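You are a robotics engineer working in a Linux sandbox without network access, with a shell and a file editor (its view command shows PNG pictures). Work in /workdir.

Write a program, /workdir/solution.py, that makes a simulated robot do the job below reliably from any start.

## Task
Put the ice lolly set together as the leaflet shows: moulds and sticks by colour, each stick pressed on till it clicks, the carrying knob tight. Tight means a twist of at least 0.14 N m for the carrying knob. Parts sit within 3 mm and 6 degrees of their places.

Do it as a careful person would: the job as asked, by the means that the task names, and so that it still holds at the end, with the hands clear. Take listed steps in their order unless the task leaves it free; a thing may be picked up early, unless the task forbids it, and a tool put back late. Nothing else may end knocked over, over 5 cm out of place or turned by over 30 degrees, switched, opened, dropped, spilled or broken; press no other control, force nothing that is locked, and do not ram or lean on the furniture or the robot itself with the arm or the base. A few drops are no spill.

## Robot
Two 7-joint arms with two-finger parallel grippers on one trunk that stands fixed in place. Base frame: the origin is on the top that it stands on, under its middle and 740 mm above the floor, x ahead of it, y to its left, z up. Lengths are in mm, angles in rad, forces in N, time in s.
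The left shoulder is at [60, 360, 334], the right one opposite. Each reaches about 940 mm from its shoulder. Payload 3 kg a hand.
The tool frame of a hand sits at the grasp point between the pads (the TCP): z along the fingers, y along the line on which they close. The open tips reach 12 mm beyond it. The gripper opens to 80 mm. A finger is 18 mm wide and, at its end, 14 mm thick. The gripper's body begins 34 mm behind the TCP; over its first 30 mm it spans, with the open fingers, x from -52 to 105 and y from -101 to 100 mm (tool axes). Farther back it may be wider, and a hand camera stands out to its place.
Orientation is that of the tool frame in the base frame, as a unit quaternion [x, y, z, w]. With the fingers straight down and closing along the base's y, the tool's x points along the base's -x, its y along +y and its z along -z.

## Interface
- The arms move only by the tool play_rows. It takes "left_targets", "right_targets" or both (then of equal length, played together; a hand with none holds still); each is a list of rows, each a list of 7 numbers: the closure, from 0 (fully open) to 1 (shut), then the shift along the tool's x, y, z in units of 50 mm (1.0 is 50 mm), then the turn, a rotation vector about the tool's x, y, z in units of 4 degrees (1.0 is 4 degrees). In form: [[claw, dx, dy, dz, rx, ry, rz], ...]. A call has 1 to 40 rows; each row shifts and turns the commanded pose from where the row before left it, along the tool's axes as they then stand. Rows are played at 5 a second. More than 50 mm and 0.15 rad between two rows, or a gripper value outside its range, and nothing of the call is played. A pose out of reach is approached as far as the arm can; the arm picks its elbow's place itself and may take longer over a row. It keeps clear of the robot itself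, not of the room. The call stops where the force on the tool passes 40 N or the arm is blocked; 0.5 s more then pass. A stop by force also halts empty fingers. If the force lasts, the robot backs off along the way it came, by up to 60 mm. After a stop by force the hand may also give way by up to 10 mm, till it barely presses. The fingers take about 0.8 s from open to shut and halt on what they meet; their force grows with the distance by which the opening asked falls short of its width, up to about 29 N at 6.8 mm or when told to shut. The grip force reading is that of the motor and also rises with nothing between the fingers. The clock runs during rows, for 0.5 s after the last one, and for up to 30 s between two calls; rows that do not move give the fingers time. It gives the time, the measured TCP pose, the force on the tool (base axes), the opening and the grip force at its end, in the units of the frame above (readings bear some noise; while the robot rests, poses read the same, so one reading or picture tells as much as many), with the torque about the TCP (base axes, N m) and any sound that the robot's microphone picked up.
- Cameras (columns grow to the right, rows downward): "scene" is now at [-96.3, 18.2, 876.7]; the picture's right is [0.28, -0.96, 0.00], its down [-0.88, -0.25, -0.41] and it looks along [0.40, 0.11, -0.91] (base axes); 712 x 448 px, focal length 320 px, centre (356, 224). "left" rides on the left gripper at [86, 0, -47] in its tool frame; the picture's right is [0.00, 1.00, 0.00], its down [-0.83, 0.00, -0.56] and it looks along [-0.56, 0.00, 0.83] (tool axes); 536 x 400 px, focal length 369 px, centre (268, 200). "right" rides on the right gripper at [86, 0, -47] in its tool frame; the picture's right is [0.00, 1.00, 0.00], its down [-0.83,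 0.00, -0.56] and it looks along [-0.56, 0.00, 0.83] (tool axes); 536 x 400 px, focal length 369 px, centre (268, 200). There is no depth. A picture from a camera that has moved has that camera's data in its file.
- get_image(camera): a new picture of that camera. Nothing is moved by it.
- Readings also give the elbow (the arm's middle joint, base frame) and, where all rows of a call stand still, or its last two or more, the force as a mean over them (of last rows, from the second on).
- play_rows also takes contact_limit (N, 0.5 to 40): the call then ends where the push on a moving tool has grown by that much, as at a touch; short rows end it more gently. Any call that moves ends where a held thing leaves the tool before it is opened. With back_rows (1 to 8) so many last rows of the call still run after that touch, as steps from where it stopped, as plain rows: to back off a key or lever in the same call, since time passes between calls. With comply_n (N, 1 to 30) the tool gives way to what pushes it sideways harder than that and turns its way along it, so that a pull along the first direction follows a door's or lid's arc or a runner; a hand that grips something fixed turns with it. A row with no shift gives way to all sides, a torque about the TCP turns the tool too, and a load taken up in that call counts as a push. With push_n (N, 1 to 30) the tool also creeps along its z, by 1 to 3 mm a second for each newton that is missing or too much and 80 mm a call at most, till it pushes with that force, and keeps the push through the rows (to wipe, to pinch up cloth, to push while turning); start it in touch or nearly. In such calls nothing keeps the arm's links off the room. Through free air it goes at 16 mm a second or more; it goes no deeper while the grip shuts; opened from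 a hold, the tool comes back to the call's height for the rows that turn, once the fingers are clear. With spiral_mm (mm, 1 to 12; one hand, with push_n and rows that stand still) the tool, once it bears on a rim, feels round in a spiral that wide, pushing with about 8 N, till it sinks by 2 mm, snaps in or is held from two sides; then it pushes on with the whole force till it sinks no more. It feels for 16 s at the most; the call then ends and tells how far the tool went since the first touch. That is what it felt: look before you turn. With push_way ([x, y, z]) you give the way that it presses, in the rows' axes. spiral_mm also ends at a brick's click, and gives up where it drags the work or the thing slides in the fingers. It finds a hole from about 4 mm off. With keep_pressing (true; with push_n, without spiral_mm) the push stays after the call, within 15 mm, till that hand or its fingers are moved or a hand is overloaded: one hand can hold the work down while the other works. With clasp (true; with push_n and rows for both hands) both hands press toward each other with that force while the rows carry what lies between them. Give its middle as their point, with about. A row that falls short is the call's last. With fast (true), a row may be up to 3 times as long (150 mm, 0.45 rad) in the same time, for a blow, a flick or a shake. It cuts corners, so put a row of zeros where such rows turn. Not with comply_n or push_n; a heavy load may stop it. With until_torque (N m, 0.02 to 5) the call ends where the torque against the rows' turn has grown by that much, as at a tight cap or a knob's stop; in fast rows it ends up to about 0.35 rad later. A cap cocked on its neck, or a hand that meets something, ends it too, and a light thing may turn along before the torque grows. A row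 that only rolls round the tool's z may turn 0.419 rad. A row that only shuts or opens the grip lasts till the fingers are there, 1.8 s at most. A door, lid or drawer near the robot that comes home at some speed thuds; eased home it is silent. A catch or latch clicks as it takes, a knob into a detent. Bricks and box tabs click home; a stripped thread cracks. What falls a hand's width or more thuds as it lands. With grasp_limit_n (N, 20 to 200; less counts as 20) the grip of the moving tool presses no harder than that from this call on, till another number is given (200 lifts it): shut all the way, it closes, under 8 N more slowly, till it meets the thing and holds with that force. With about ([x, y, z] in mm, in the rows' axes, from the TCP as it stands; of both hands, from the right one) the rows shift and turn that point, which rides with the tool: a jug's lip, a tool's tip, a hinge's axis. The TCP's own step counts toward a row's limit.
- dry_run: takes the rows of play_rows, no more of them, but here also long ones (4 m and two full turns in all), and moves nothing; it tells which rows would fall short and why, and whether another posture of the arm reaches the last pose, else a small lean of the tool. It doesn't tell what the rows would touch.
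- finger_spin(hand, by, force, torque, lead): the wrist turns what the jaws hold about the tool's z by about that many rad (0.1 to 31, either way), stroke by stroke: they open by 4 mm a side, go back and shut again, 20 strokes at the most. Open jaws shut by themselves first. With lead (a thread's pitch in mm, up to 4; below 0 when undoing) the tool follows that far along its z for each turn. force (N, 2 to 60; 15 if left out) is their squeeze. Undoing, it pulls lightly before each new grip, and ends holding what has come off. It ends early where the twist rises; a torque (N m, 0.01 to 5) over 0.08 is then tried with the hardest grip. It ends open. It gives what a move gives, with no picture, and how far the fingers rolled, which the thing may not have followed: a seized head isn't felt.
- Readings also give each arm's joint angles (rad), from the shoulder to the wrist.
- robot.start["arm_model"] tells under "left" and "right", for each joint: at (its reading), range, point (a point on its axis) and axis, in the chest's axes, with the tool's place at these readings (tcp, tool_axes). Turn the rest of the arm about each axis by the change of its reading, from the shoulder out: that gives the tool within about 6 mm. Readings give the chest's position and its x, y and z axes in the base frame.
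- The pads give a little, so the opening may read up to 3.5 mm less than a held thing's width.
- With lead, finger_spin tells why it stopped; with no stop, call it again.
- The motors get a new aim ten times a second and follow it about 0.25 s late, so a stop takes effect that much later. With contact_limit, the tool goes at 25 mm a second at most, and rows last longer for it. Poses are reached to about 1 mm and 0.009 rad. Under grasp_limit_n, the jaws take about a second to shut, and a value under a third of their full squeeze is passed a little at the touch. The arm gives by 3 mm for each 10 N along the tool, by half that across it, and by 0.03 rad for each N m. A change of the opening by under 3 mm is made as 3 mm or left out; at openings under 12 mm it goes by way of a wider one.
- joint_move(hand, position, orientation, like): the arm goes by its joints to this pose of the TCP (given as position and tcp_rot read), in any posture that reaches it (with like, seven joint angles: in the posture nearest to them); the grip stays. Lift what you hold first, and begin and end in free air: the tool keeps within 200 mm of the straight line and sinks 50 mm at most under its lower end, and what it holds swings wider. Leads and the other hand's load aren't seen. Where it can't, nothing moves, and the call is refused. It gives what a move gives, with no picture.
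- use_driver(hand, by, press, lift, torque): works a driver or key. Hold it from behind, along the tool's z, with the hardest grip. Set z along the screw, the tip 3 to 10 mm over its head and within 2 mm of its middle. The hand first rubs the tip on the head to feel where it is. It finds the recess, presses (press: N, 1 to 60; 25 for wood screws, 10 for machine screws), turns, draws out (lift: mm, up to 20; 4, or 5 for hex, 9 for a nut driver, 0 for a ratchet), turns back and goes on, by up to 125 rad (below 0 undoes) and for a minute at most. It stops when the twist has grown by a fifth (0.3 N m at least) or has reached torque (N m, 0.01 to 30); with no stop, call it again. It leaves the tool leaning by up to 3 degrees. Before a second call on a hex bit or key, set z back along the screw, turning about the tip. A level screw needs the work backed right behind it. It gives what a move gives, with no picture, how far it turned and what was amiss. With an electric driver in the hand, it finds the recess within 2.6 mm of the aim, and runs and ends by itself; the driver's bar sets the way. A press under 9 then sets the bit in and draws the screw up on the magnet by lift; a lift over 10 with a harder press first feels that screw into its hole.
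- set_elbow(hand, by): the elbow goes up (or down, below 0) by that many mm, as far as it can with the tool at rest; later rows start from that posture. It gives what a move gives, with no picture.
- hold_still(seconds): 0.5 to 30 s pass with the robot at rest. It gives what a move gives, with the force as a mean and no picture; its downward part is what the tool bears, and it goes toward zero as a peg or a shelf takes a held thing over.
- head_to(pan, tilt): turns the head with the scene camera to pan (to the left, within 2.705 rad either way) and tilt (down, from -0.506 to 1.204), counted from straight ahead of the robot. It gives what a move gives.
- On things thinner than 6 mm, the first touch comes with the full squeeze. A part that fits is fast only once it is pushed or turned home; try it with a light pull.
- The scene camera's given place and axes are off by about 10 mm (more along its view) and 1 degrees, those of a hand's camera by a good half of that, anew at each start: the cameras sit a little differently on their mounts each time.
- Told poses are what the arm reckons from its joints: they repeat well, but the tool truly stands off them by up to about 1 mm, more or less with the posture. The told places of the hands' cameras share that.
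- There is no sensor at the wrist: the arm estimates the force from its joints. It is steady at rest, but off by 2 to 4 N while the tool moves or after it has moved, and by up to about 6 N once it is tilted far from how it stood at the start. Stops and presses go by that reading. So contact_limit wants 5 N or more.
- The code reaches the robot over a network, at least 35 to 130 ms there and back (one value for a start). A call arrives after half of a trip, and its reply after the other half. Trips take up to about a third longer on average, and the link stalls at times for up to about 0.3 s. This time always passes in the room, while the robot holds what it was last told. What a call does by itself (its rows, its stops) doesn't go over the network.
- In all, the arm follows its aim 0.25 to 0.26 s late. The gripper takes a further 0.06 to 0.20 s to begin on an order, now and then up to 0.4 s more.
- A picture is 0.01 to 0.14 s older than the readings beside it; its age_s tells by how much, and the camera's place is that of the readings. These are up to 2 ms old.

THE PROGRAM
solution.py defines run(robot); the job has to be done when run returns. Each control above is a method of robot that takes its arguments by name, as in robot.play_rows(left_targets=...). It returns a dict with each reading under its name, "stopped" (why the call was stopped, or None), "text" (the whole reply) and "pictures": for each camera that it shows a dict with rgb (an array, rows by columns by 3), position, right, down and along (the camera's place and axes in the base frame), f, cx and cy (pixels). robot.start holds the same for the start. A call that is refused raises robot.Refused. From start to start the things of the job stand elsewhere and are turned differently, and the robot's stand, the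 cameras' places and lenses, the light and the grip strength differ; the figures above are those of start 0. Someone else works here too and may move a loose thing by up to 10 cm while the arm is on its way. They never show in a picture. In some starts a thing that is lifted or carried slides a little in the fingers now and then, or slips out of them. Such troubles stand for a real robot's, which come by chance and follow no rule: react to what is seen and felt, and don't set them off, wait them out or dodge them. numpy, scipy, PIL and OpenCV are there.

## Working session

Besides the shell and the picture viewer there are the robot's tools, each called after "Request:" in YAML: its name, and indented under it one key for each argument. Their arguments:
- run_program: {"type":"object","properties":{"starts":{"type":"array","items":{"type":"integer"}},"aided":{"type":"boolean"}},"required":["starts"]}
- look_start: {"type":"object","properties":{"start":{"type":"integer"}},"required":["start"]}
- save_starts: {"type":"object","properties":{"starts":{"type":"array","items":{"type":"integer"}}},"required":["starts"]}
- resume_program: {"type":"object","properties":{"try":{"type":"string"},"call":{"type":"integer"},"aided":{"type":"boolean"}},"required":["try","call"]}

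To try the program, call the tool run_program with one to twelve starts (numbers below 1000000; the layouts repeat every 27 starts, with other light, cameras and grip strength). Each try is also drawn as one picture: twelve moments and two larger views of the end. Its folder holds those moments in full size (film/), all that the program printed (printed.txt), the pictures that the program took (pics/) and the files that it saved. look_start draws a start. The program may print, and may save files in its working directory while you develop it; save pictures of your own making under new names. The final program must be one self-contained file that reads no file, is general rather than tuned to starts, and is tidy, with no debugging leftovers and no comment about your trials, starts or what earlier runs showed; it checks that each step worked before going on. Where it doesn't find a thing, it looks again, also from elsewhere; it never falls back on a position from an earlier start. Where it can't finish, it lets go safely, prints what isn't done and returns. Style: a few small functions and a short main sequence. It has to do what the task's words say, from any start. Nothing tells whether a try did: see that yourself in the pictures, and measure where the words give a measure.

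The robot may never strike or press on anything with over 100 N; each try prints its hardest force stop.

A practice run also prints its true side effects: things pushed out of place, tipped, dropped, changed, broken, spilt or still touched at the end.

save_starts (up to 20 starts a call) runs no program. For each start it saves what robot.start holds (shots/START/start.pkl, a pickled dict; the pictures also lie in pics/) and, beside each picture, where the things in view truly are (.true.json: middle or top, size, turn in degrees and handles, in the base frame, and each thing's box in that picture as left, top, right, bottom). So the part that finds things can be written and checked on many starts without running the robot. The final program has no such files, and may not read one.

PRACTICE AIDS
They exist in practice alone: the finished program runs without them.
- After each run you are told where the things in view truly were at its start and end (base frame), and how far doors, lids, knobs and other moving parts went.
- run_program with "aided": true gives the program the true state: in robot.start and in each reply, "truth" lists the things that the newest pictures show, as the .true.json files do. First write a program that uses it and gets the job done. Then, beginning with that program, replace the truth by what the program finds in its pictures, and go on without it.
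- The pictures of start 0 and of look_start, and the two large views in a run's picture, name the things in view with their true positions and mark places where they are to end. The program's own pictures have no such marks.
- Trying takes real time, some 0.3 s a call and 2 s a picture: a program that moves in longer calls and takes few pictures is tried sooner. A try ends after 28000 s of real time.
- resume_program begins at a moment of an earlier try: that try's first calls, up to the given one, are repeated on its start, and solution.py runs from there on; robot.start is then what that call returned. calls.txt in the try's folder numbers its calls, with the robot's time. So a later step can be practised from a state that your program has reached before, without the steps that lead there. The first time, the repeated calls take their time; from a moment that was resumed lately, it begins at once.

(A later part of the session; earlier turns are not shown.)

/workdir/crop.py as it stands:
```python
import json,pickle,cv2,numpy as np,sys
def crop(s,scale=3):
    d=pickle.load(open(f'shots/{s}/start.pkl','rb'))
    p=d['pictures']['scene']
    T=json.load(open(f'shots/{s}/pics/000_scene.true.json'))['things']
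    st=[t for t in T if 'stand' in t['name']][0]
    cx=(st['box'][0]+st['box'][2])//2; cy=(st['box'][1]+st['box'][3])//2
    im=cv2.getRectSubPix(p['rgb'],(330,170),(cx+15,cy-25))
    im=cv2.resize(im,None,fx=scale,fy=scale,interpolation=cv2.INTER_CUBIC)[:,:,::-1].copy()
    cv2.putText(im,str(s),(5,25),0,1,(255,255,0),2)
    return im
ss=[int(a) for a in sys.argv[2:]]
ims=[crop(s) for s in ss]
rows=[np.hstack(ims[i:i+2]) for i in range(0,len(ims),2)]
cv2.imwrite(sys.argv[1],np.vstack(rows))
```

View /workdir/v/a.png

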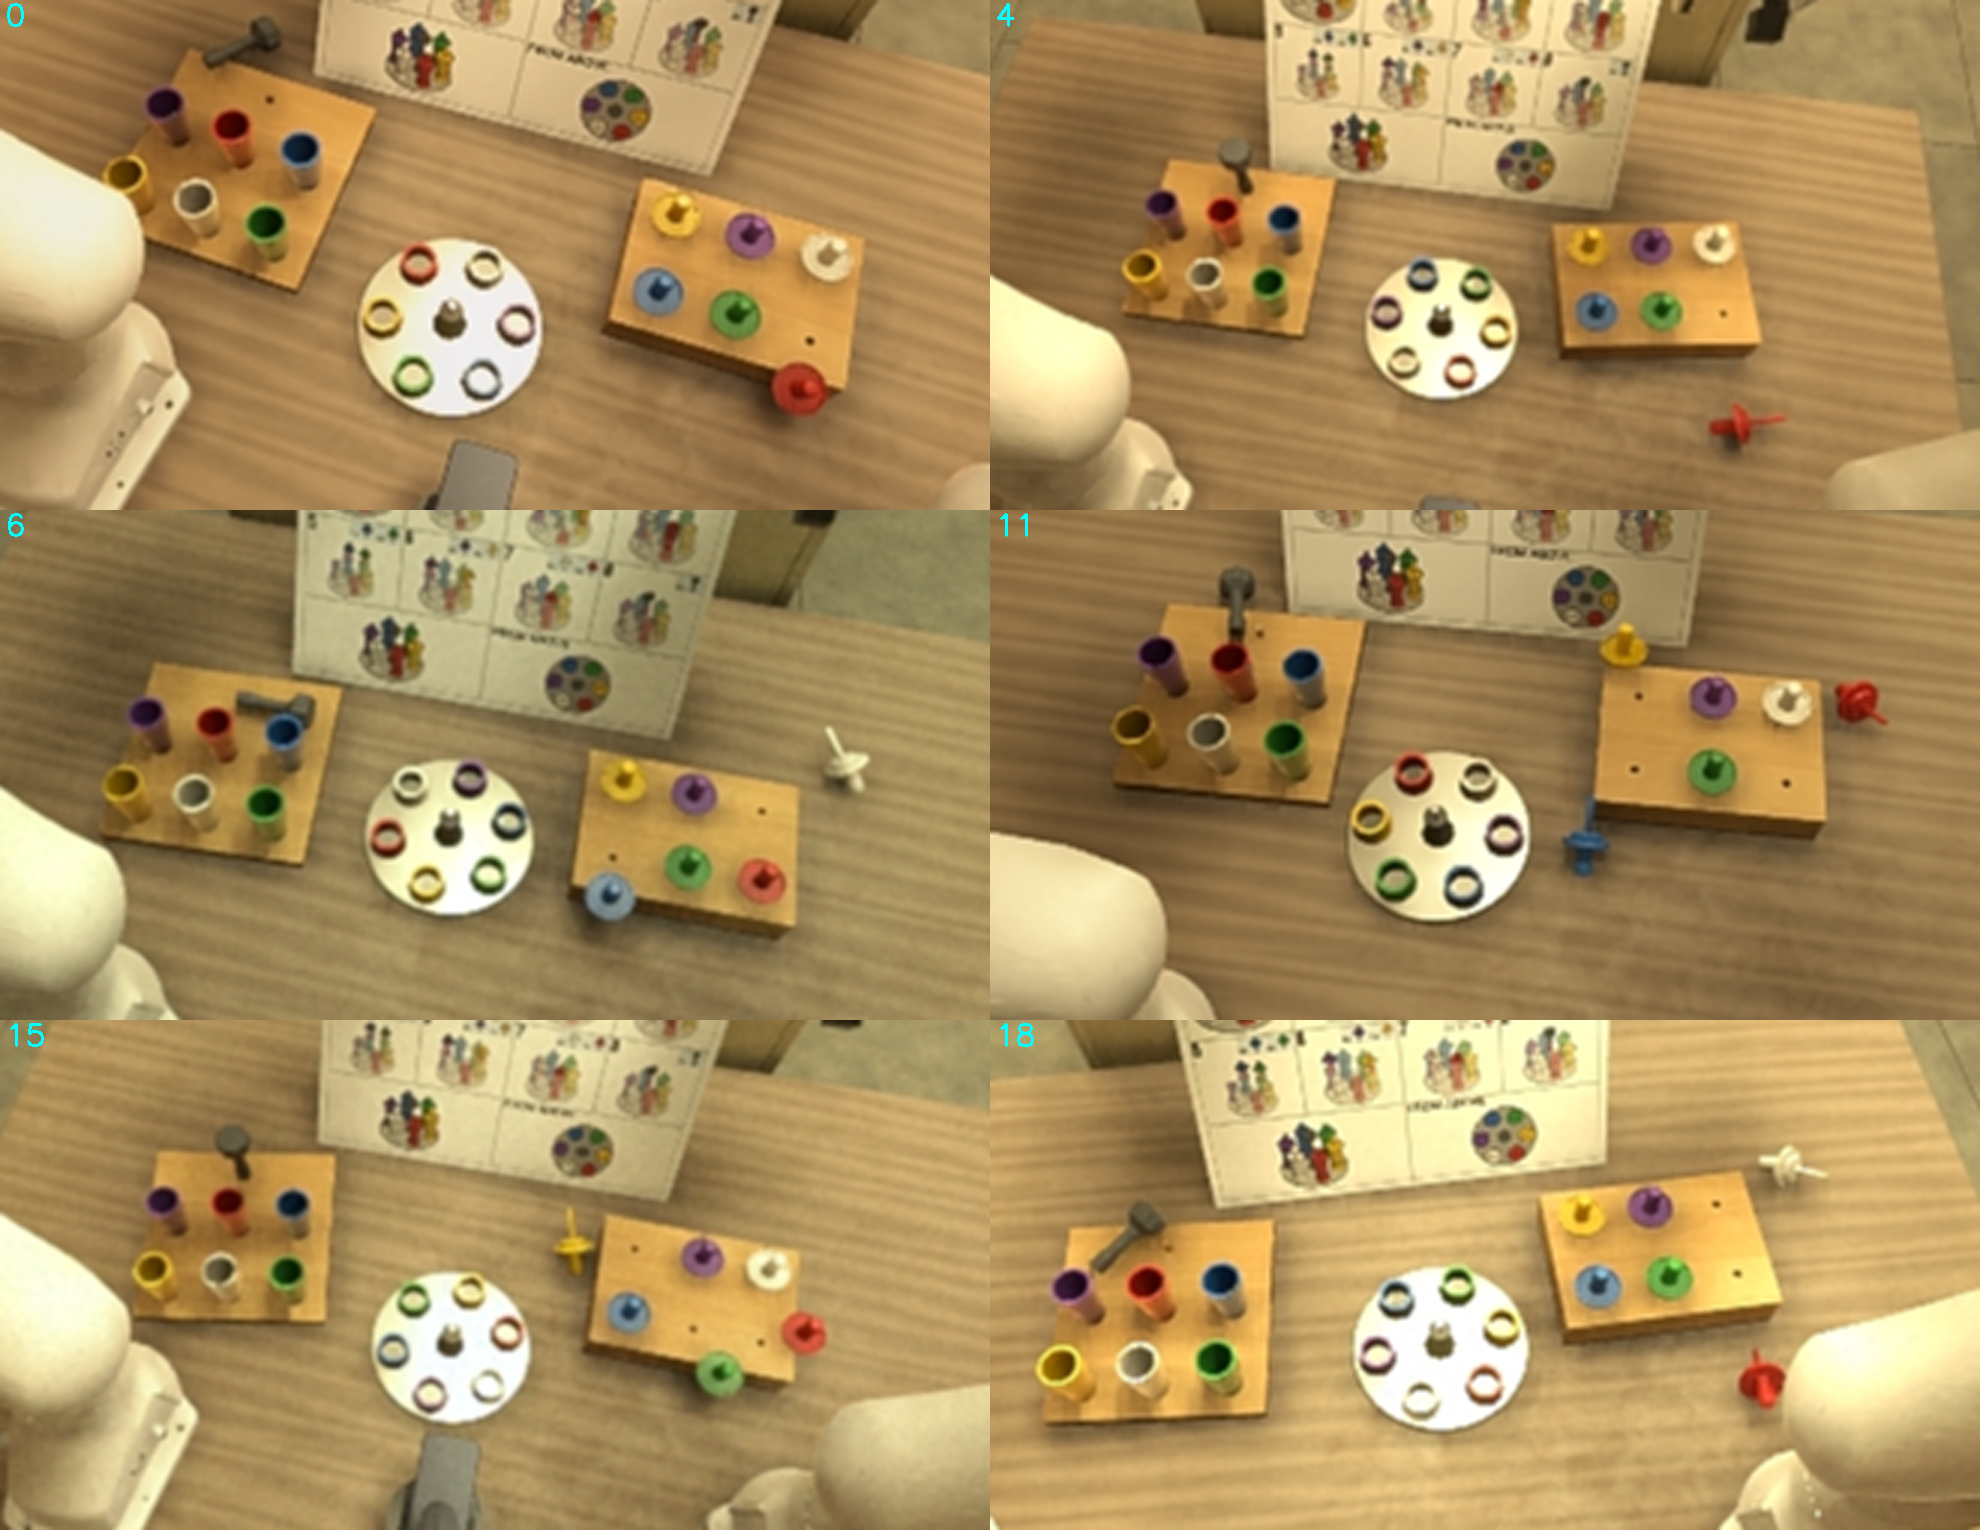

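View /workdir/v/b.png

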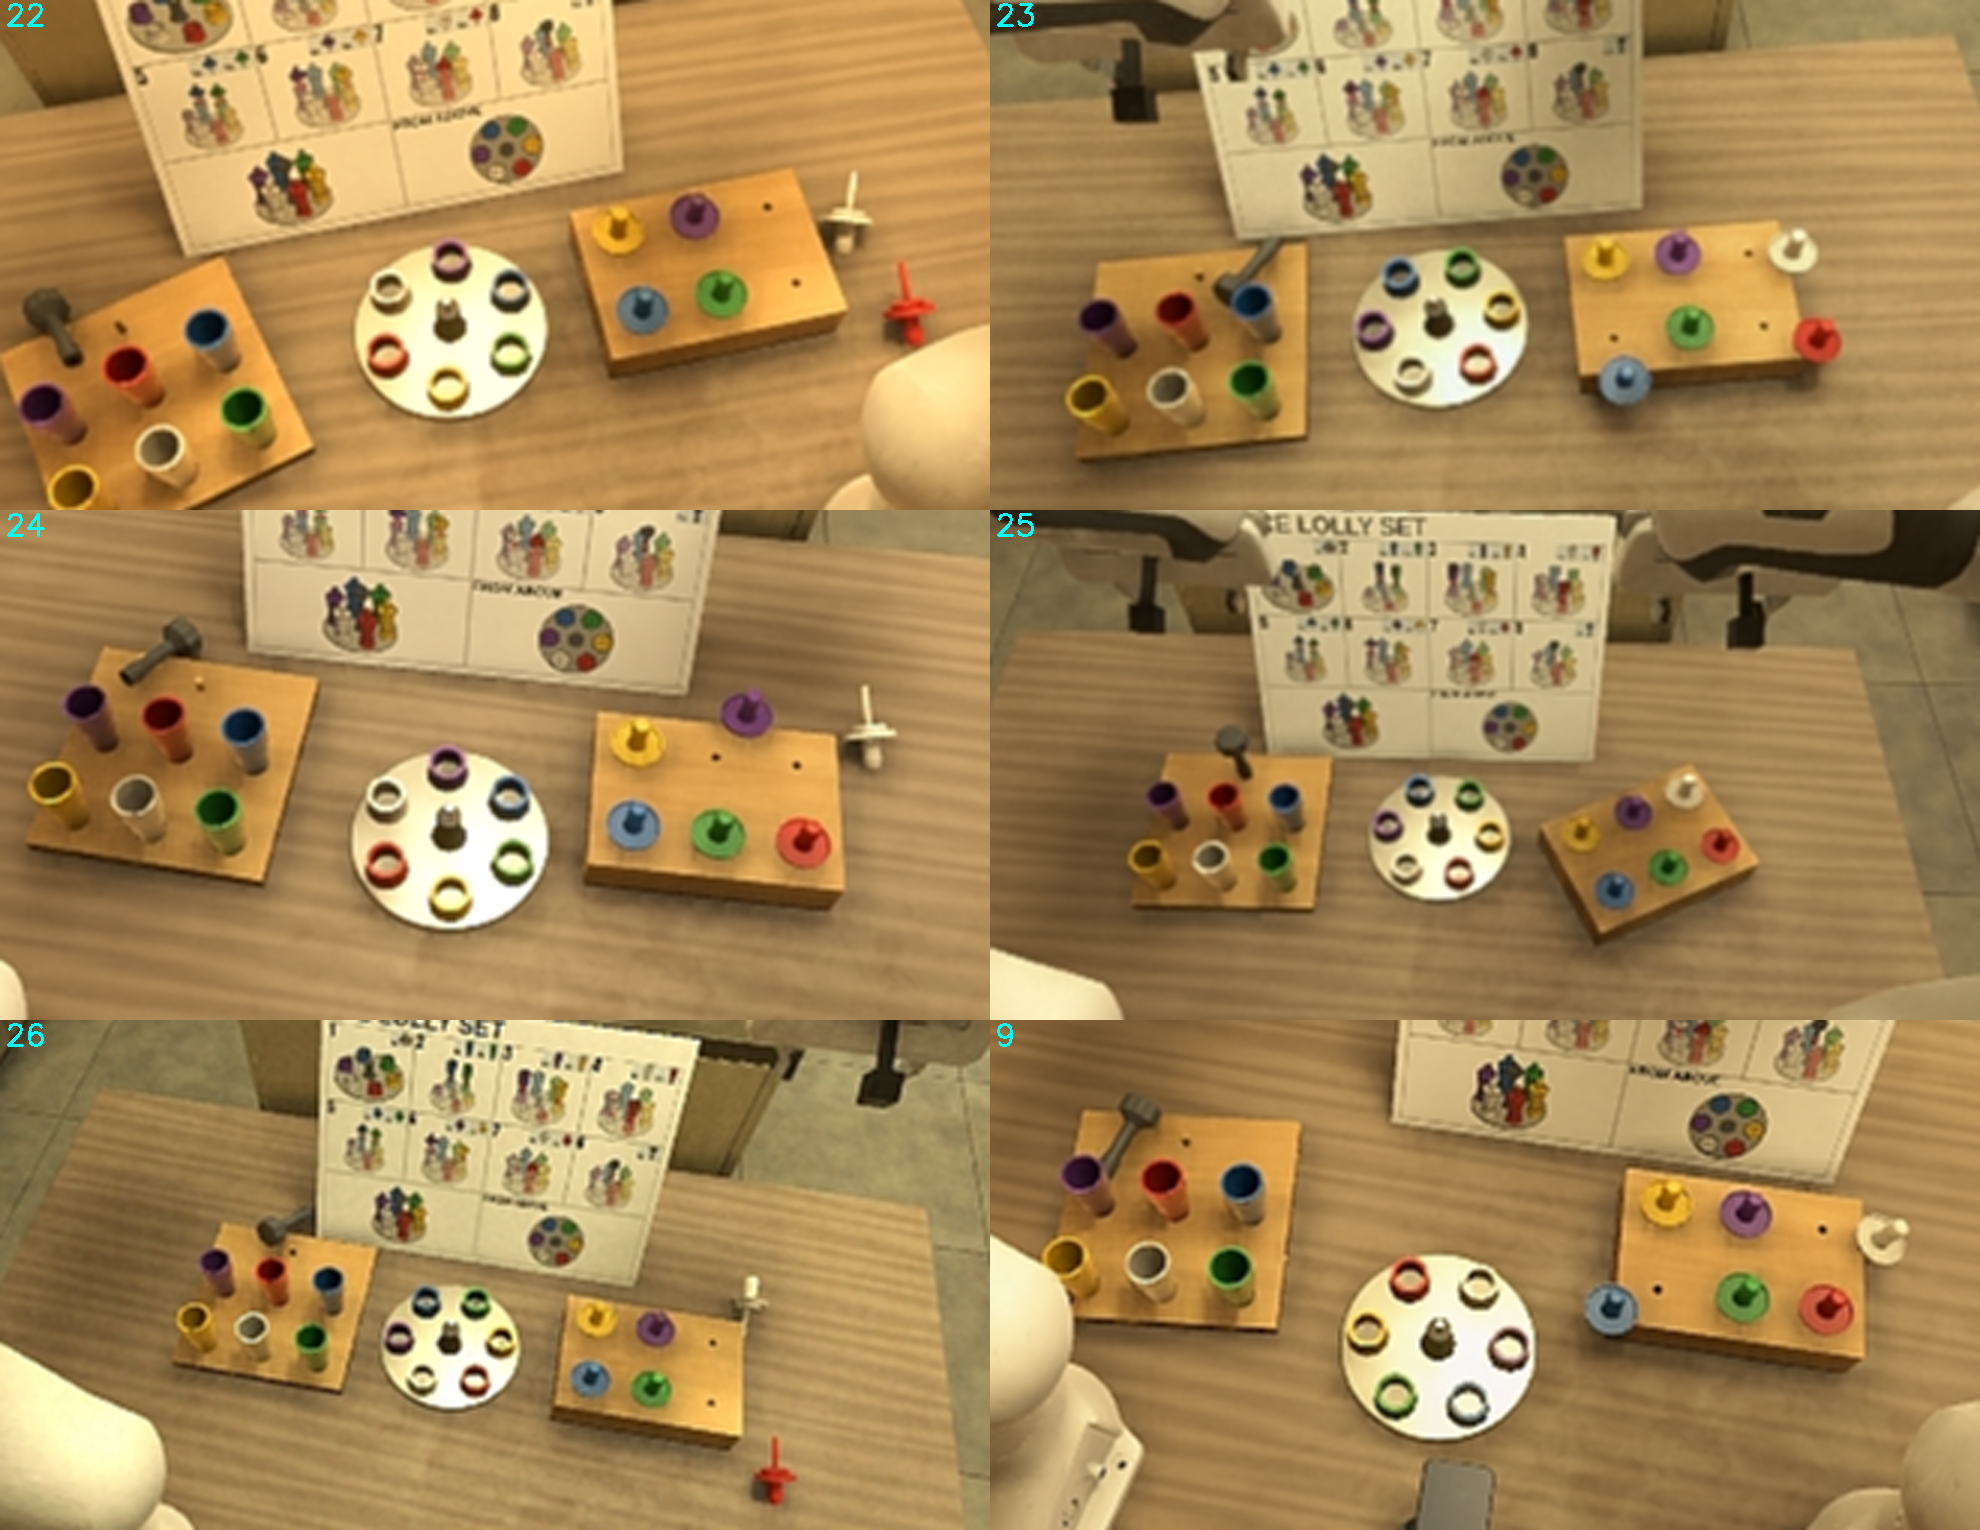

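```bash
cd /workdir; python3 -c "
import json,pickle,glob
seen=set()
for s in range(40):
    for c in ['scene','left','right']:
        for t in json.load(open(f'shots/{s}/pics/000_{c}.true.json'))['things']:
            k=(t['name'],tuple(t['size']))
            if k not in seen: seen.add(k); print(s,t)
" | grep -v -E "(yellow|green|blue|purple|white) lolly" | cut -c1-220
cat > base.py <<'E'
import numpy as np, cv2, pickle
from scipy.spatial.transform import Rotation as Rot
DOWN=np.array([[-1.,0,0],[0,1,0],[0,0,-1]])
def Rz(a): return Rot.from_euler('z',a,degrees=True).as_matrix()
def Ry(a): return Rot.from_euler('y',a,degrees=True).as_matrix()
def Rx(a): return Rot.from_euler('x',a,degrees=True).as_matrix()
class Arm:
    def __init__(s,robot,name):
        s.robot=robot;s.name=name;s.claw=0.;s.read(robot.start)
    def read(s,r):
        s.r=r;s.p=np.array(r[s.name+'_position'],float);s.R=Rot.from_quat(r[s.name+'_tcp_rot']).as_matrix()
        s.F=np.array(r[s.name+'_force']);s.gap=r[s.name+'_finger_gap'];s.q=r[s.name+'_joint angles']
    def rows(s,p,R,step=40,turn=7.5):
        rv=Rot.from_matrix(s.R.T@R).as_rotvec();d=np.asarray(p,float)-s.p
        n=int(max(1,np.ceil(np.linalg.norm(d)/step),np.ceil(np.degrees(np.linalg.norm(rv))/turn)))
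        out=[]
        for i in range(n):
            Ri=s.R@Rot.from_rotvec(rv*i/n).as_matrix()
            out.append([s.claw,*(Ri.T@d/n/50),*(np.degrees(rv)/n/4)])
        return out
    def play(s,rows,**k):
        r=s.robot.play_rows(**{s.name+'_targets':[[float(x) for x in w] for w in rows]},**k);s.read(r);return r
    def go(s,p,R=None,step=40,**k):
        R=s.R if R is None else R
        rows=s.rows(p,R,step)
        for i in range(0,len(rows),40): r=s.play(rows[i:i+40],**k)
        print(s.name,'go',np.round(p,1),'err',np.round(s.p-p,1),np.round(np.degrees(Rot.from_matrix(R.T@s.R).as_rotvec()),2),r['stopped'],'F',s.F,'q',s.q)
        return r
    def pic(s):
        return s.robot.get_image(camera=s.name)['pictures'][s.name]
E
cat base.py > solution.py; cat >> solution.py <<'E'
def run(robot):
    L=Arm(robot,'left');R=Arm(robot,'right')
    L.go([480,250,400],DOWN)
    r=L.go([330,60,330],DOWN@Ry(-20))
    print(r['text']);print(r.keys(), r.get('pictures',{}).keys())
    L.pic()
    L.go([380,130,200],Ry(-40)@DOWN);L.pic()
    L.go([380,-10,200],Ry(-40)@DOWN);L.pic()
    L.go([400,130,300],Ry(-40)@DOWN);L.pic()
    L.go([400,-10,300],Ry(-40)@DOWN);L.pic()
    L.go([193,59,130],DOWN);L.pic()
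    L.go([193,300,170],DOWN);L.pic()
    L.go([400,350,120],DOWN);L.pic()
    R.go([600,-215,400],DOWN)
    R.go([260,-200,400],DOWN)
    R.go([250,-200,160],DOWN);R.pic()
    R.go([212,-248,130],DOWN);R.pic()
    R.go([190,-270,110],Rz(80)@Ry(-20)@DOWN);R.pic()
    print(robot.get_image(camera='scene')['text'])
E
```

```text
0 {'name': 'ice lolly stand', 'centre': [193.0, 59.0, 32.0], 'size': [174.0, 174.0, 64.0], 'yaw': 103.0, 'tilt': 0, 'foot_top_z': [0.0, 64.0], 'box': [337, 234, 399, 294]}
0 {'name': 'red lolly mould', 'centre': [299.0, 304.0, 42.0], 'size': [38.0, 36.0, 75.0], 'yaw': -94.0, 'tilt': 0, 'foot_top_z': [4.0, 79.0], 'box': [289, 191, 303, 211]}
0 {'name': 'red lolly stick', 'centre': [212.0, -248.0, 43.0], 'size': [45.0, 45.0, 76.0], 'yaw': -171.0, 'tilt': 14, 'foot_top_z': [0.0, 86.0], 'box': [476, 275, 494, 293]}
0 {'name': 'carrying knob', 'centre': [419.0, 350.0, 22.0], 'size': [38.0, 38.0, 82.0], 'yaw': -138.0, 'tilt': 97, 'foot_top_z': [-9.0, 53.0], 'box': [286, 159, 313, 178]}
0 {'name': 'bread crumbs canister', 'centre': [750.0, -100.0, 285.0], 'size': [94.0, 94.0, 160.0], 'yaw': 19.0, 'tilt': 0, 'foot_top_z': [205.0, 365.0], 'box': [461, 13, 518, 91]}
0 {'name': 'rice vinegar bottle', 'centre': [750.0, 250.0, 320.0], 'size': [64.0, 64.0, 230.0], 'yaw': -11.0, 'tilt': 0, 'foot_top_z': [205.0, 435.0], 'box': [349, 0, 373, 53]}
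1 {'name': 'mould holder', 'centre': [401.0, 310.0, 15.0], 'size': [210.0, 210.0, 30.0], 'yaw': -89.0, 'tilt': 0, 'foot_top_z': [0.0, 30.0], 'box': [250, 195, 315, 247]}
1 {'name': 'ice lolly set leaflet', 'centre': [615.0, 60.0, 133.0], 'size': [420.0, 193.0, 265.0], 'yaw': -90.0, 'tilt': 0, 'foot_top_z': [0.0, 265.0], 'box': [292, 114, 414, 198]}
10 {'name': 'stick holder', 'centre': [410.0, -224.0, 22.0], 'size': [210.0, 150.0, 44.0], 'yaw': -84.0, 'tilt': 0, 'foot_top_z': [0.0, 44.0], 'box': [383, 182, 467, 241]}
```

Request:
run_program:
  starts: [0]
  aided: true

```text
start 0: the program ran to its end; ended at 23 s after 26 calls; force stops 0; side effects: none; picture: runs/004_start0/film.png
truly, at the start (base frame, mm): ice lolly stand middle [193.0, 59.0, 32.0], turned 103.0 degrees; red lolly mould middle [299.0, 304.0, 42.0], turned -94.0 degrees; yellow lolly mould middle [223.0, 379.0, 42.0], turned -94.0 degrees; green lolly mould middle [214.0, 239.0, 42.0], turned -94.0 degrees; blue lolly mould middle [294.0, 234.0, 42.0], turned -94.0 degrees; purple lolly mould middle [303.0, 374.0, 42.0], turned -94.0 degrees; white lolly mould middle [219.0, 309.0, 42.0], turned -94.0 degrees; red lolly stick middle [212.0, -248.0, 43.0], turned -171.0 degrees; yellow lolly stick middle [341.0, -116.0, 46.0], turned -91.0 degrees; green lolly stick middle [260.0, -184.0, 46.0], turned -91.0 degrees; blue lolly stick middle [261.0, -114.0, 46.0], turned -91.0 degrees; purple lolly stick middle [340.0, -186.0, 46.0], turned -91.0 degrees; white lolly stick middle [338.0, -256.0, 46.0], turned -91.0 degrees; carrying knob middle [419.0, 350.0, 22.0], turned -138.0 degrees; bread crumbs canister middle [750.0, -100.0, 285.0], turned 19.0 degrees; rice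 vinegar bottle middle [750.0, 250.0, 320.0], turned -11.0 degrees
truly, at the end (base frame, mm): ice lolly stand middle [193.0, 59.0, 32.0], turned 103.0 degrees; red lolly mould middle [299.0, 304.0, 42.0], turned -94.0 degrees; yellow lolly mould middle [223.0, 379.0, 42.0], turned -94.0 degrees; green lolly mould middle [214.0, 239.0, 42.0], turned -94.0 degrees; blue lolly mould middle [294.0, 234.0, 42.0], turned -94.0 degrees; purple lolly mould middle [303.0, 374.0, 42.0], turned -94.0 degrees; white lolly mould middle [219.0, 309.0, 42.0], turned -94.0 degrees; red lolly stick middle [212.0, -248.0, 43.0], turned -171.0 degrees; yellow lolly stick middle [341.0, -116.0, 46.0], turned -91.0 degrees; green lolly stick middle [260.0, -184.0, 46.0], turned -91.0 degrees; blue lolly stick middle [261.0, -114.0, 46.0], turned -91.0 degrees; purple lolly stick middle [340.0, -186.0, 46.0], turned -91.0 degrees; white lolly stick middle [338.0, -256.0, 46.0], turned -91.0 degrees; carrying knob middle [419.0, 350.0, 22.0], turned -138.0 degrees; stick holder middle [300.0, -185.0, 22.0], turned -91.0 degrees; mould holder middle [294.0, 304.0, 15.0], turned -94.0 degrees
.08, -0.05]
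right_finger_gap: 80.0
right_grip_force: 0.1
right_joint angles: [0.152, 0.15, 0.098, 1.915, -0.017, 1.077, 0.257]
right_elbow: [186.2, -332.1, 633.9]
left joints allow a turn about the tool's z of: [5.236, -1.92]
chest position: [0.0, 0.1, 334.0]
chest axes: [[1.0, 0.0, 0.0], [0.0, 1.0, 0.0], [0.0, 0.0, 1.0]]
head pan, tilt: [0.279, 1.145]
dict_keys(['stopped', 'text', 't', 'left_position', 'left_tcp_rot', 'left_force', 'left_wrist_torque', 'left_finger_gap', 'left_grip_force', 'left_joint angles', 'left_elbow', 'right_position', 'right_tcp_rot', 'right_force', 'right_wrist_torque', 'right_finger_gap', 'right_grip_force', 'right_joint angles', 'right_elbow', "left joints allow a turn about the tool's z of", 'chest position', 'chest axes', 'head pan, tilt', 'truth', 'pictures']) dict_keys([])
left go [380 130 200] err [0.3 0.1 1.3] [0.19 0.23 0.18] None F [-0.6  0.2  1.5] q [-0.326, -0.59, 1.23, 3.023, 0.028, -0.105, 0.937]
left go [380 -10 200] err [ 0.2  0.4 -1.3] [-0.4   0.12 -0.1 ] None F [ 1.6  1.6 -0.5] q [-0.56, -0.646, 1.623, 2.667, 0.061, 0.131, 1.122]
left go [400 130 300] err [ 0.  -0.8 -0.5] [0.19 0.01 0.18] None F [1.  0.  0.2] q [0.003, -0.721, 0.787, 2.934, 0.08, 0.223, 0.709]
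left go [400 -10 300] err [1.2 0.3 0.8] [-0.25 -0.24 -0.03] None F [0.7 2.1 0.7] q [-0.297, -0.621, 1.236, 2.592, 0.019, 0.356, 0.983]
left go [193  59 130] err [-1.2  0.2 -0.4] [-0.11  0.11  0.23] None F [ 1.8 -1.1  1.7] q [0.382, -0.29, 0.922, 2.925, 0.546, 0.456, 0.78]
left go [193 300 170] err [  -0.8 -166.9  -28.4] [0.   0.11 0.23] None F [ 0.9 -0.6 -0.1] q [0.086, -1.255, 1.407, 3.03, 1.372, 1.278, 0.199]
left go [400 350 120] err [-186.6 -197.9   20. ] [0.   0.11 0.23] None F [-0.9 -0.1 -0.6] q [-0.052, -1.721, 1.548, 3.032, 1.564, 1.724, 0.054]
right go [ 600 -215  400] err [-0.9  0.4 -0.1] [ 0.   -0.23 -0.11] None F [ 0.7 -1.8  0.3] q [0.157, -0.009, 0.106, 1.904, 0.0, 1.244, 0.262]
right go [ 260 -200  400] err [0. 0. 1.] [ 0.11 -0.23  0.  ] None F [ 1.1 -1.   0.8] q [0.347, -1.04, 0.23, 2.695, 0.197, 1.475, 0.449]
right go [ 250 -200  160] err [ 0.3  1.3 18.5] [0.   0.46 0.  ] None F [ 0.6 -1.4  0.6] q [-0.293, -1.723, 1.353, 3.035, 1.37, 1.752, -0.187]
right go [ 212 -248  130] err [38.  49.3 47.7] [-0.11  0.46  0.  ] None F [ 1.  -0.8  1.7] q [-0.293, -1.721, 1.358, 3.035, 1.374, 1.752, -0.188]
right go [ 190 -270  110] err [60.6 70.6 66.8] [13.24 17.37 78.35] None F [-0.2 -1.3  1.4] q [-0.298, -1.714, 1.358, 3.033, 1.372, 1.751, -0.208]
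taken
```

```bash
cd /workdir; ls runs/004_start0 runs/004_start0/pics; cat runs/004_start0/calls.txt | cut -c1-200 | head -8; head -30 runs/004_start0/printed.txt | cut -c1-200
cat > mont.py <<'E'
import cv2,numpy as np,sys
# mont.py out cols scale files...
out,cols,sc=sys.argv[1],int(sys.argv[2]),float(sys.argv[3])
ims=[]
for f in sys.argv[4:]:
    im=cv2.imread(f); im=cv2.resize(im,None,fx=sc,fy=sc,interpolation=cv2.INTER_CUBIC if sc>1 else cv2.INTER_AREA)
    cv2.putText(im,f.split('/')[-1][:-4],(3,14),0,.5,(255,255,0),1); ims.append(im)
h=max(i.shape[0] for i in ims);w=max(i.shape[1] for i in ims)
ims=[cv2.copyMakeBorder(i,0,h-i.shape[0],0,w-i.shape[1],0) for i in ims]
while len(ims)%cols: ims.append(ims[0]*0)
cv2.imwrite(out,np.vstack([np.hstack(ims[i:i+cols]) for i in range(0,len(ims),cols)]))
E
```

```text
runs/004_start0:
calls.txt
film
film.png
pics
printed.txt
solution.py

runs/004_start0/pics:
000_left.json
000_left.png
000_right.json
000_right.png
000_scene.json
000_scene.png
003_left.json
003_left.png
005_left.json
005_left.png
008_left.json
008_left.png
010_left.json
010_left.png
012_left.json
012_left.png
015_left.json
015_left.png
017_left.json
017_left.png
019_left.json
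019_left.png
024_right.json
024_right.png
026_right.json
026_right.png
028_right.json
028_right.png
029_scene.json
029_scene.png
1 1.4 s play_rows
2 3.4 s play_rows
3 3.5 s get_image
4 4.9 s play_rows
5 5.0 s get_image
6 6.4 s play_rows
7 6.4 s get_image
8 8.0 s play_rows
left go [480 250 400] err [-0.2 -0.5 -0.1] [ 0.   -0.11  0.  ] None F [1.  0.2 0.1] q [0.017, -0.4, 0.211, 2.3, 0.087, 1.23, 0.183]
left go [330  60 330] err [-0.6 -0.1  0.1] [ 0.09 -0.04 -0.13] None F [1.2 1.3 1.1] q [0.241, -0.698, 0.675, 2.69, 0.218, 0.798, 0.712]
t: 3.4
left_position: [329.4, 59.9, 330.1]
left_tcp_rot: [-0.001, 0.985, -0.001, 0.174]
left_force: [1.2, 1.3, 1.1]
left_wrist_torque: [-0.06, 0.19, -0.21]
left_finger_gap: 80.0
left_grip_force: 0.0
left_joint angles: [0.241, -0.698, 0.675, 2.69, 0.218, 0.798, 0.712]
left_elbow: [-102.0, 347.2, 618.2]
right_position: [636.6, -215.3, 318.1]
right_tcp_rot: [-0.001, 1.0, 0.0, 0.001]
right_force: [0.8, -0.4, 1.4]
right_wrist_torque: [-0.04, 0.08, -0.05]
right_finger_gap: 80.0
right_grip_force: 0.1
right_joint angles: [0.152, 0.15, 0.098, 1.915, -0.017, 1.077, 0.257]
right_elbow: [186.2, -332.1, 633.9]
left joints allow a turn about the tool's z of: [5.236, -1.92]
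chest position: [0.0, 0.1, 334.0]
chest axes: [[1.0, 0.0, 0.0], [0.0, 1.0, 0.0], [0.0, 0.0, 1.0]]
head pan, tilt: [0.279, 1.145]
dict_keys(['stopped', 'text', 't', 'left_position', 'left_tcp_rot', 'left_force', 'left_wrist_torque', 'left_finger_gap', 'left_grip_force', 'left_joint angles', 'left_elbow', 'right_position', 'right
left go [380 130 200] err [0.3 0.1 1.3] [0.19 0.23 0.18] None F [-0.6  0.2  1.5] q [-0.326, -0.59, 1.23, 3.023, 0.028, -0.105, 0.937]
left go [380 -10 200] err [ 0.2  0.4 -1.3] [-0.4   0.12 -0.1 ] None F [ 1.6  1.6 -0.5] q [-0.56, -0.646, 1.623, 2.667, 0.061, 0.131, 1.122]
left go [400 130 300] err [ 0.  -0.8 -0.5] [0.19 0.01 0.18] None F [1.  0.  0.2] q [0.003, -0.721, 0.787, 2.934, 0.08, 0.223, 0.709]
left go [400 -10 300] err [1.2 0.3 0.8] [-0.25 -0.24 -0.03] None F [0.7 2.1 0.7] q [-0.297, -0.621, 1.236, 2.592, 0.019, 0.356, 0.983]
left go [193  59 130] err [-1.2  0.2 -0.4] [-0.11  0.11  0.23] None F [ 1.8 -1.1  1.7] q [0.382, -0.29, 0.922, 2.925, 0.546, 0.456, 0.78]
left go [193 300 170] err [  -0.8 -166.9  -28.4] [0.   0.11 0.23] None F [ 0.9 -0.6 -0.1] q [0.086, -1.255, 1.407, 3.03, 1.372, 1.278, 0.199]
```

```bash
cd /workdir; P=runs/004_start0/pics; python3 mont.py v/a.png 3 1 $P/012_left.png $P/010_left.png $P/003_left.png $P/008_left.png $P/005_left.png $P/029_scene.png;  python3 mont.py v/b.png 2 1.5 $P/015_left.png $P/017_left.png $P/019_left.png $P/024_right.png
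```

```text
(no output)
```

View /workdir/v/a.png

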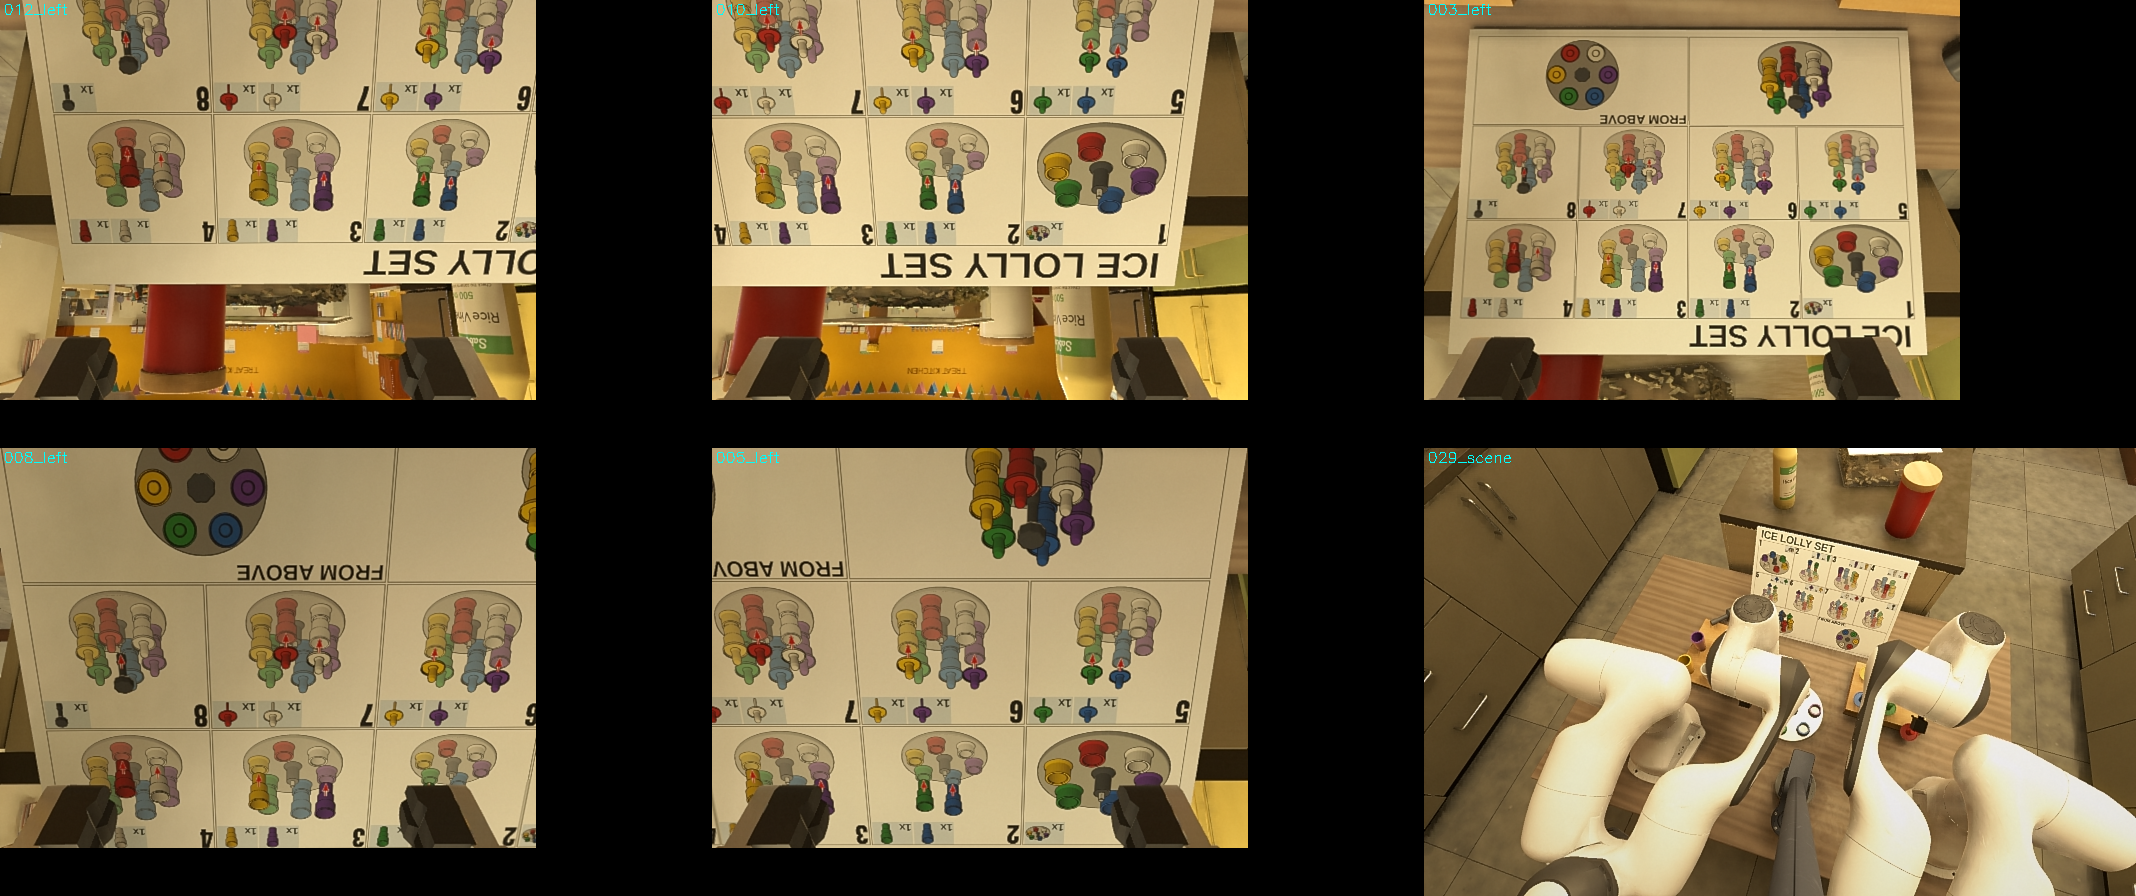

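View /workdir/v/b.png

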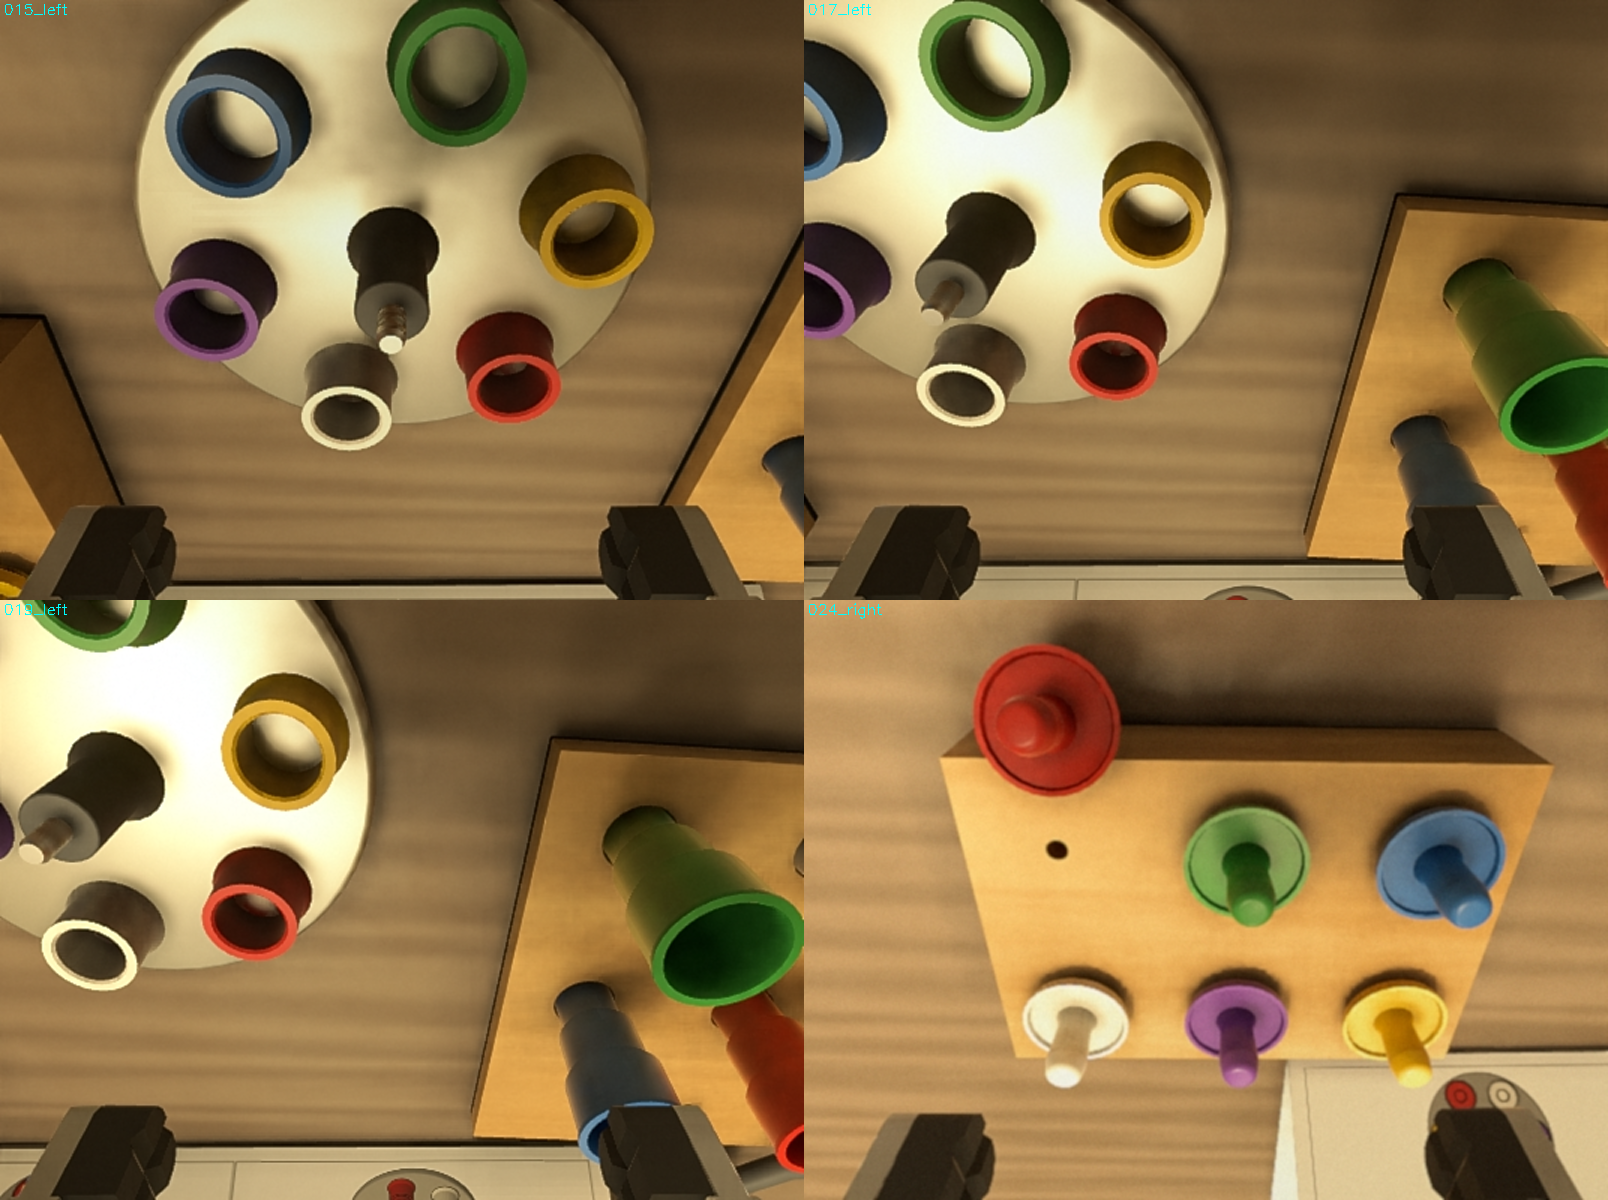

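```bash
cd /workdir
python3 - <<'E'
import json,pickle,numpy as np
for s in range(27):
    T={}
    for c in ['scene','left','right']:
        for t in json.load(open(f'shots/{s}/pics/000_{c}.true.json'))['things']: T[t['name']]=t
    f=lambda n:(' %4d,%4d'%tuple(T[n]['centre'][:2]) if n in T else '     ?    ')
    print('%2d'%s,f('ice lolly stand'),'| M',*[f(c+' lolly mould') for c in ['yellow','green','purple','blue']],'| S',*[f(c+' lolly stick') for c in ['blue','red','yellow','white']], '| K',f('carrying knob'))
for s in range(4):
    d=pickle.load(open(f'shots/{s}/start.pkl','rb'))
    m=d['arm_model']['right'];P=np.array(m['point'])
    print(np.linalg.norm(np.diff(np.vstack([P,m['tcp']]),axis=0),axis=1).round(1),P[0],m['range'][5:],np.array(m['tcp'])+[0,0,334]-d['right_position'])
E
```

```text
 0   193,  59 | M   223, 379   214, 239   303, 374   294, 234 | S   261,-114   212,-248   341,-116   338,-256 | K   419, 350
 1   358,  39 | M   326, 380   327, 240   406, 380   407, 240 | S   373,-119   364,-259   452,-124   444,-264 | K   476, 344
 2   313,  98 | M   299, 415   324, 277   378, 429   403, 291 | S   365, -62   316,-236   444, -73   425,-211 | K   461, 405
 3   252,  35 | M   274, 369   263, 230   354, 363   343, 223 | S   301,-121   266,-256   379,-140   344,-276 | K   418, 287
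 4   285,  33 | M   280, 360   280, 220   360, 360   360, 220 | S   307,-132   214,-300   386,-119   408,-257 | K   430, 290
 5   298,  -1 | M   213, 317   223, 178   293, 323   303, 184 | S   267,-158   279,-297   347,-151   359,-291 | K   373, 309
 6   307,  62 | M   265, 375   272, 236   345, 379   352, 240 | S   257,-100   300,-240   380,-100   469,-327 | K   406, 270
 7   286,  43 | M   280, 360   280, 220   360, 360   360, 220 | S   301,-120   293,-260   380,-124   412,-274 | K   475, 372
 8   393, 109 | M   325, 437   318, 298   405, 433   397, 293 | S   303, -49   366,-210   457, -77   445,-217 | K   471, 359
 9   196,  32 | M   200, 352   213, 212   279, 359   292, 220 | S   235,-110   263,-289   343,-149   337,-334 | K   343, 351
10   357,  15 | M   290, 339   312, 201   369, 351   391, 213 | S   363,-159   377,-298   442,-151   456,-290 | K   449, 293
11   281, 127 | M   330, 410   330, 270   410, 410   410, 270 | S   288, -11   455,-271   475, -32   430,-190 | K   511, 370
12   337,  46 | M   310, 363   312, 223   390, 364   392, 224 | S   354,-140   282,-329   434,-151   413,-290 | K   455, 318
13   350, -42 | M   280, 260   280, 120   360, 260   360, 120 | S   300,-200   300,-340   380,-200   396,-425 | K   426, 233
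14   292, 111 | M   280, 410   280, 270   360, 410   360, 270 | S   311, -67   327,-206   390, -58   406,-197 | K   417, 388
15   193,  19 | M   192, 336   215, 198   271, 350   294, 212 | S   250,-159   262,-339   336, -96   327,-301 | K   351, 292
16   326, -43 | M   280, 260   280, 120   360, 260   360, 120 | S   319,-232   325,-372   399,-229   405,-369 | K   487, 203
17   343, 114 | M   330, 410   330, 270   410, 410   410, 270 | S   352, -52   302,-244   432, -48   440,-188 | K   480, 340
18   278, -44 | M   276, 301   263, 161   355, 293   343, 154 | S   300,-200   202,-343   380,-200   422,-439 | K   427, 259
19   238, -41 | M   227, 285   229, 145   307, 286   309, 146 | S   237,-202   205,-338   315,-220   282,-356 | K   378, 217
20   286,  19 | M   271, 322   263, 182   351, 318   343, 178 | S   277,-171   282,-311   357,-168   362,-308 | K   432, 285
21   206,  70 | M   213, 360   214, 220   293, 361   294, 221 | S   250,-100   186,-291   330,-100   330,-240 | K   361, 336
22   341, -38 | M   238, 273   275, 138   315, 294   353, 159 | S   300,-200   268,-438   380,-200   368,-418 | K   410, 299
23   396,  65 | M   316, 367   319, 227   396, 369   399, 229 | S   305,-104   327,-283   430,-100   422,-279 | K   464, 246
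24   342,  54 | M   319, 379   311, 239   399, 375   391, 235 | S   350,-100   350,-240   430,-100   491,-312 | K   492, 347
25   401,  44 | M   330, 360   330, 220   410, 360   410, 220 | S   311,-157   371,-284   383,-123   443,-249 | K   480, 290
26   388,  68 | M   330, 360   330, 220   410, 360   410, 220 | S   350,-100   290,-319   430,-100   506,-289 | K   520, 308
[  0.  316.1  82.5 392.8   0.  138.6 100. ] [  60. -360.    0.] [[-0.57596, 3.12414], [-3.64774, 2.07694]] [-0.1  0.  -0.1]
[  0.  316.   82.4 392.8   0.  138.5 100. ] [  60. -360.    0.] [[-0.57596, 3.12414], [-3.64774, 2.07694]] [0.  0.  0.1]
[  0.  316.   82.6 392.8   0.  138.5 100. ] [  60. -360.    0.] [[-0.57596, 3.12414], [-3.64774, 2.07694]] [ 0.  -0.1  0.2]
[  0.  316.   82.5 392.8   0.  138.5 100. ] [  60. -360.    0.] [[-0.57596, 3.12414], [-3.64774, 2.07694]] [ 0.   0.  -0.2]
```

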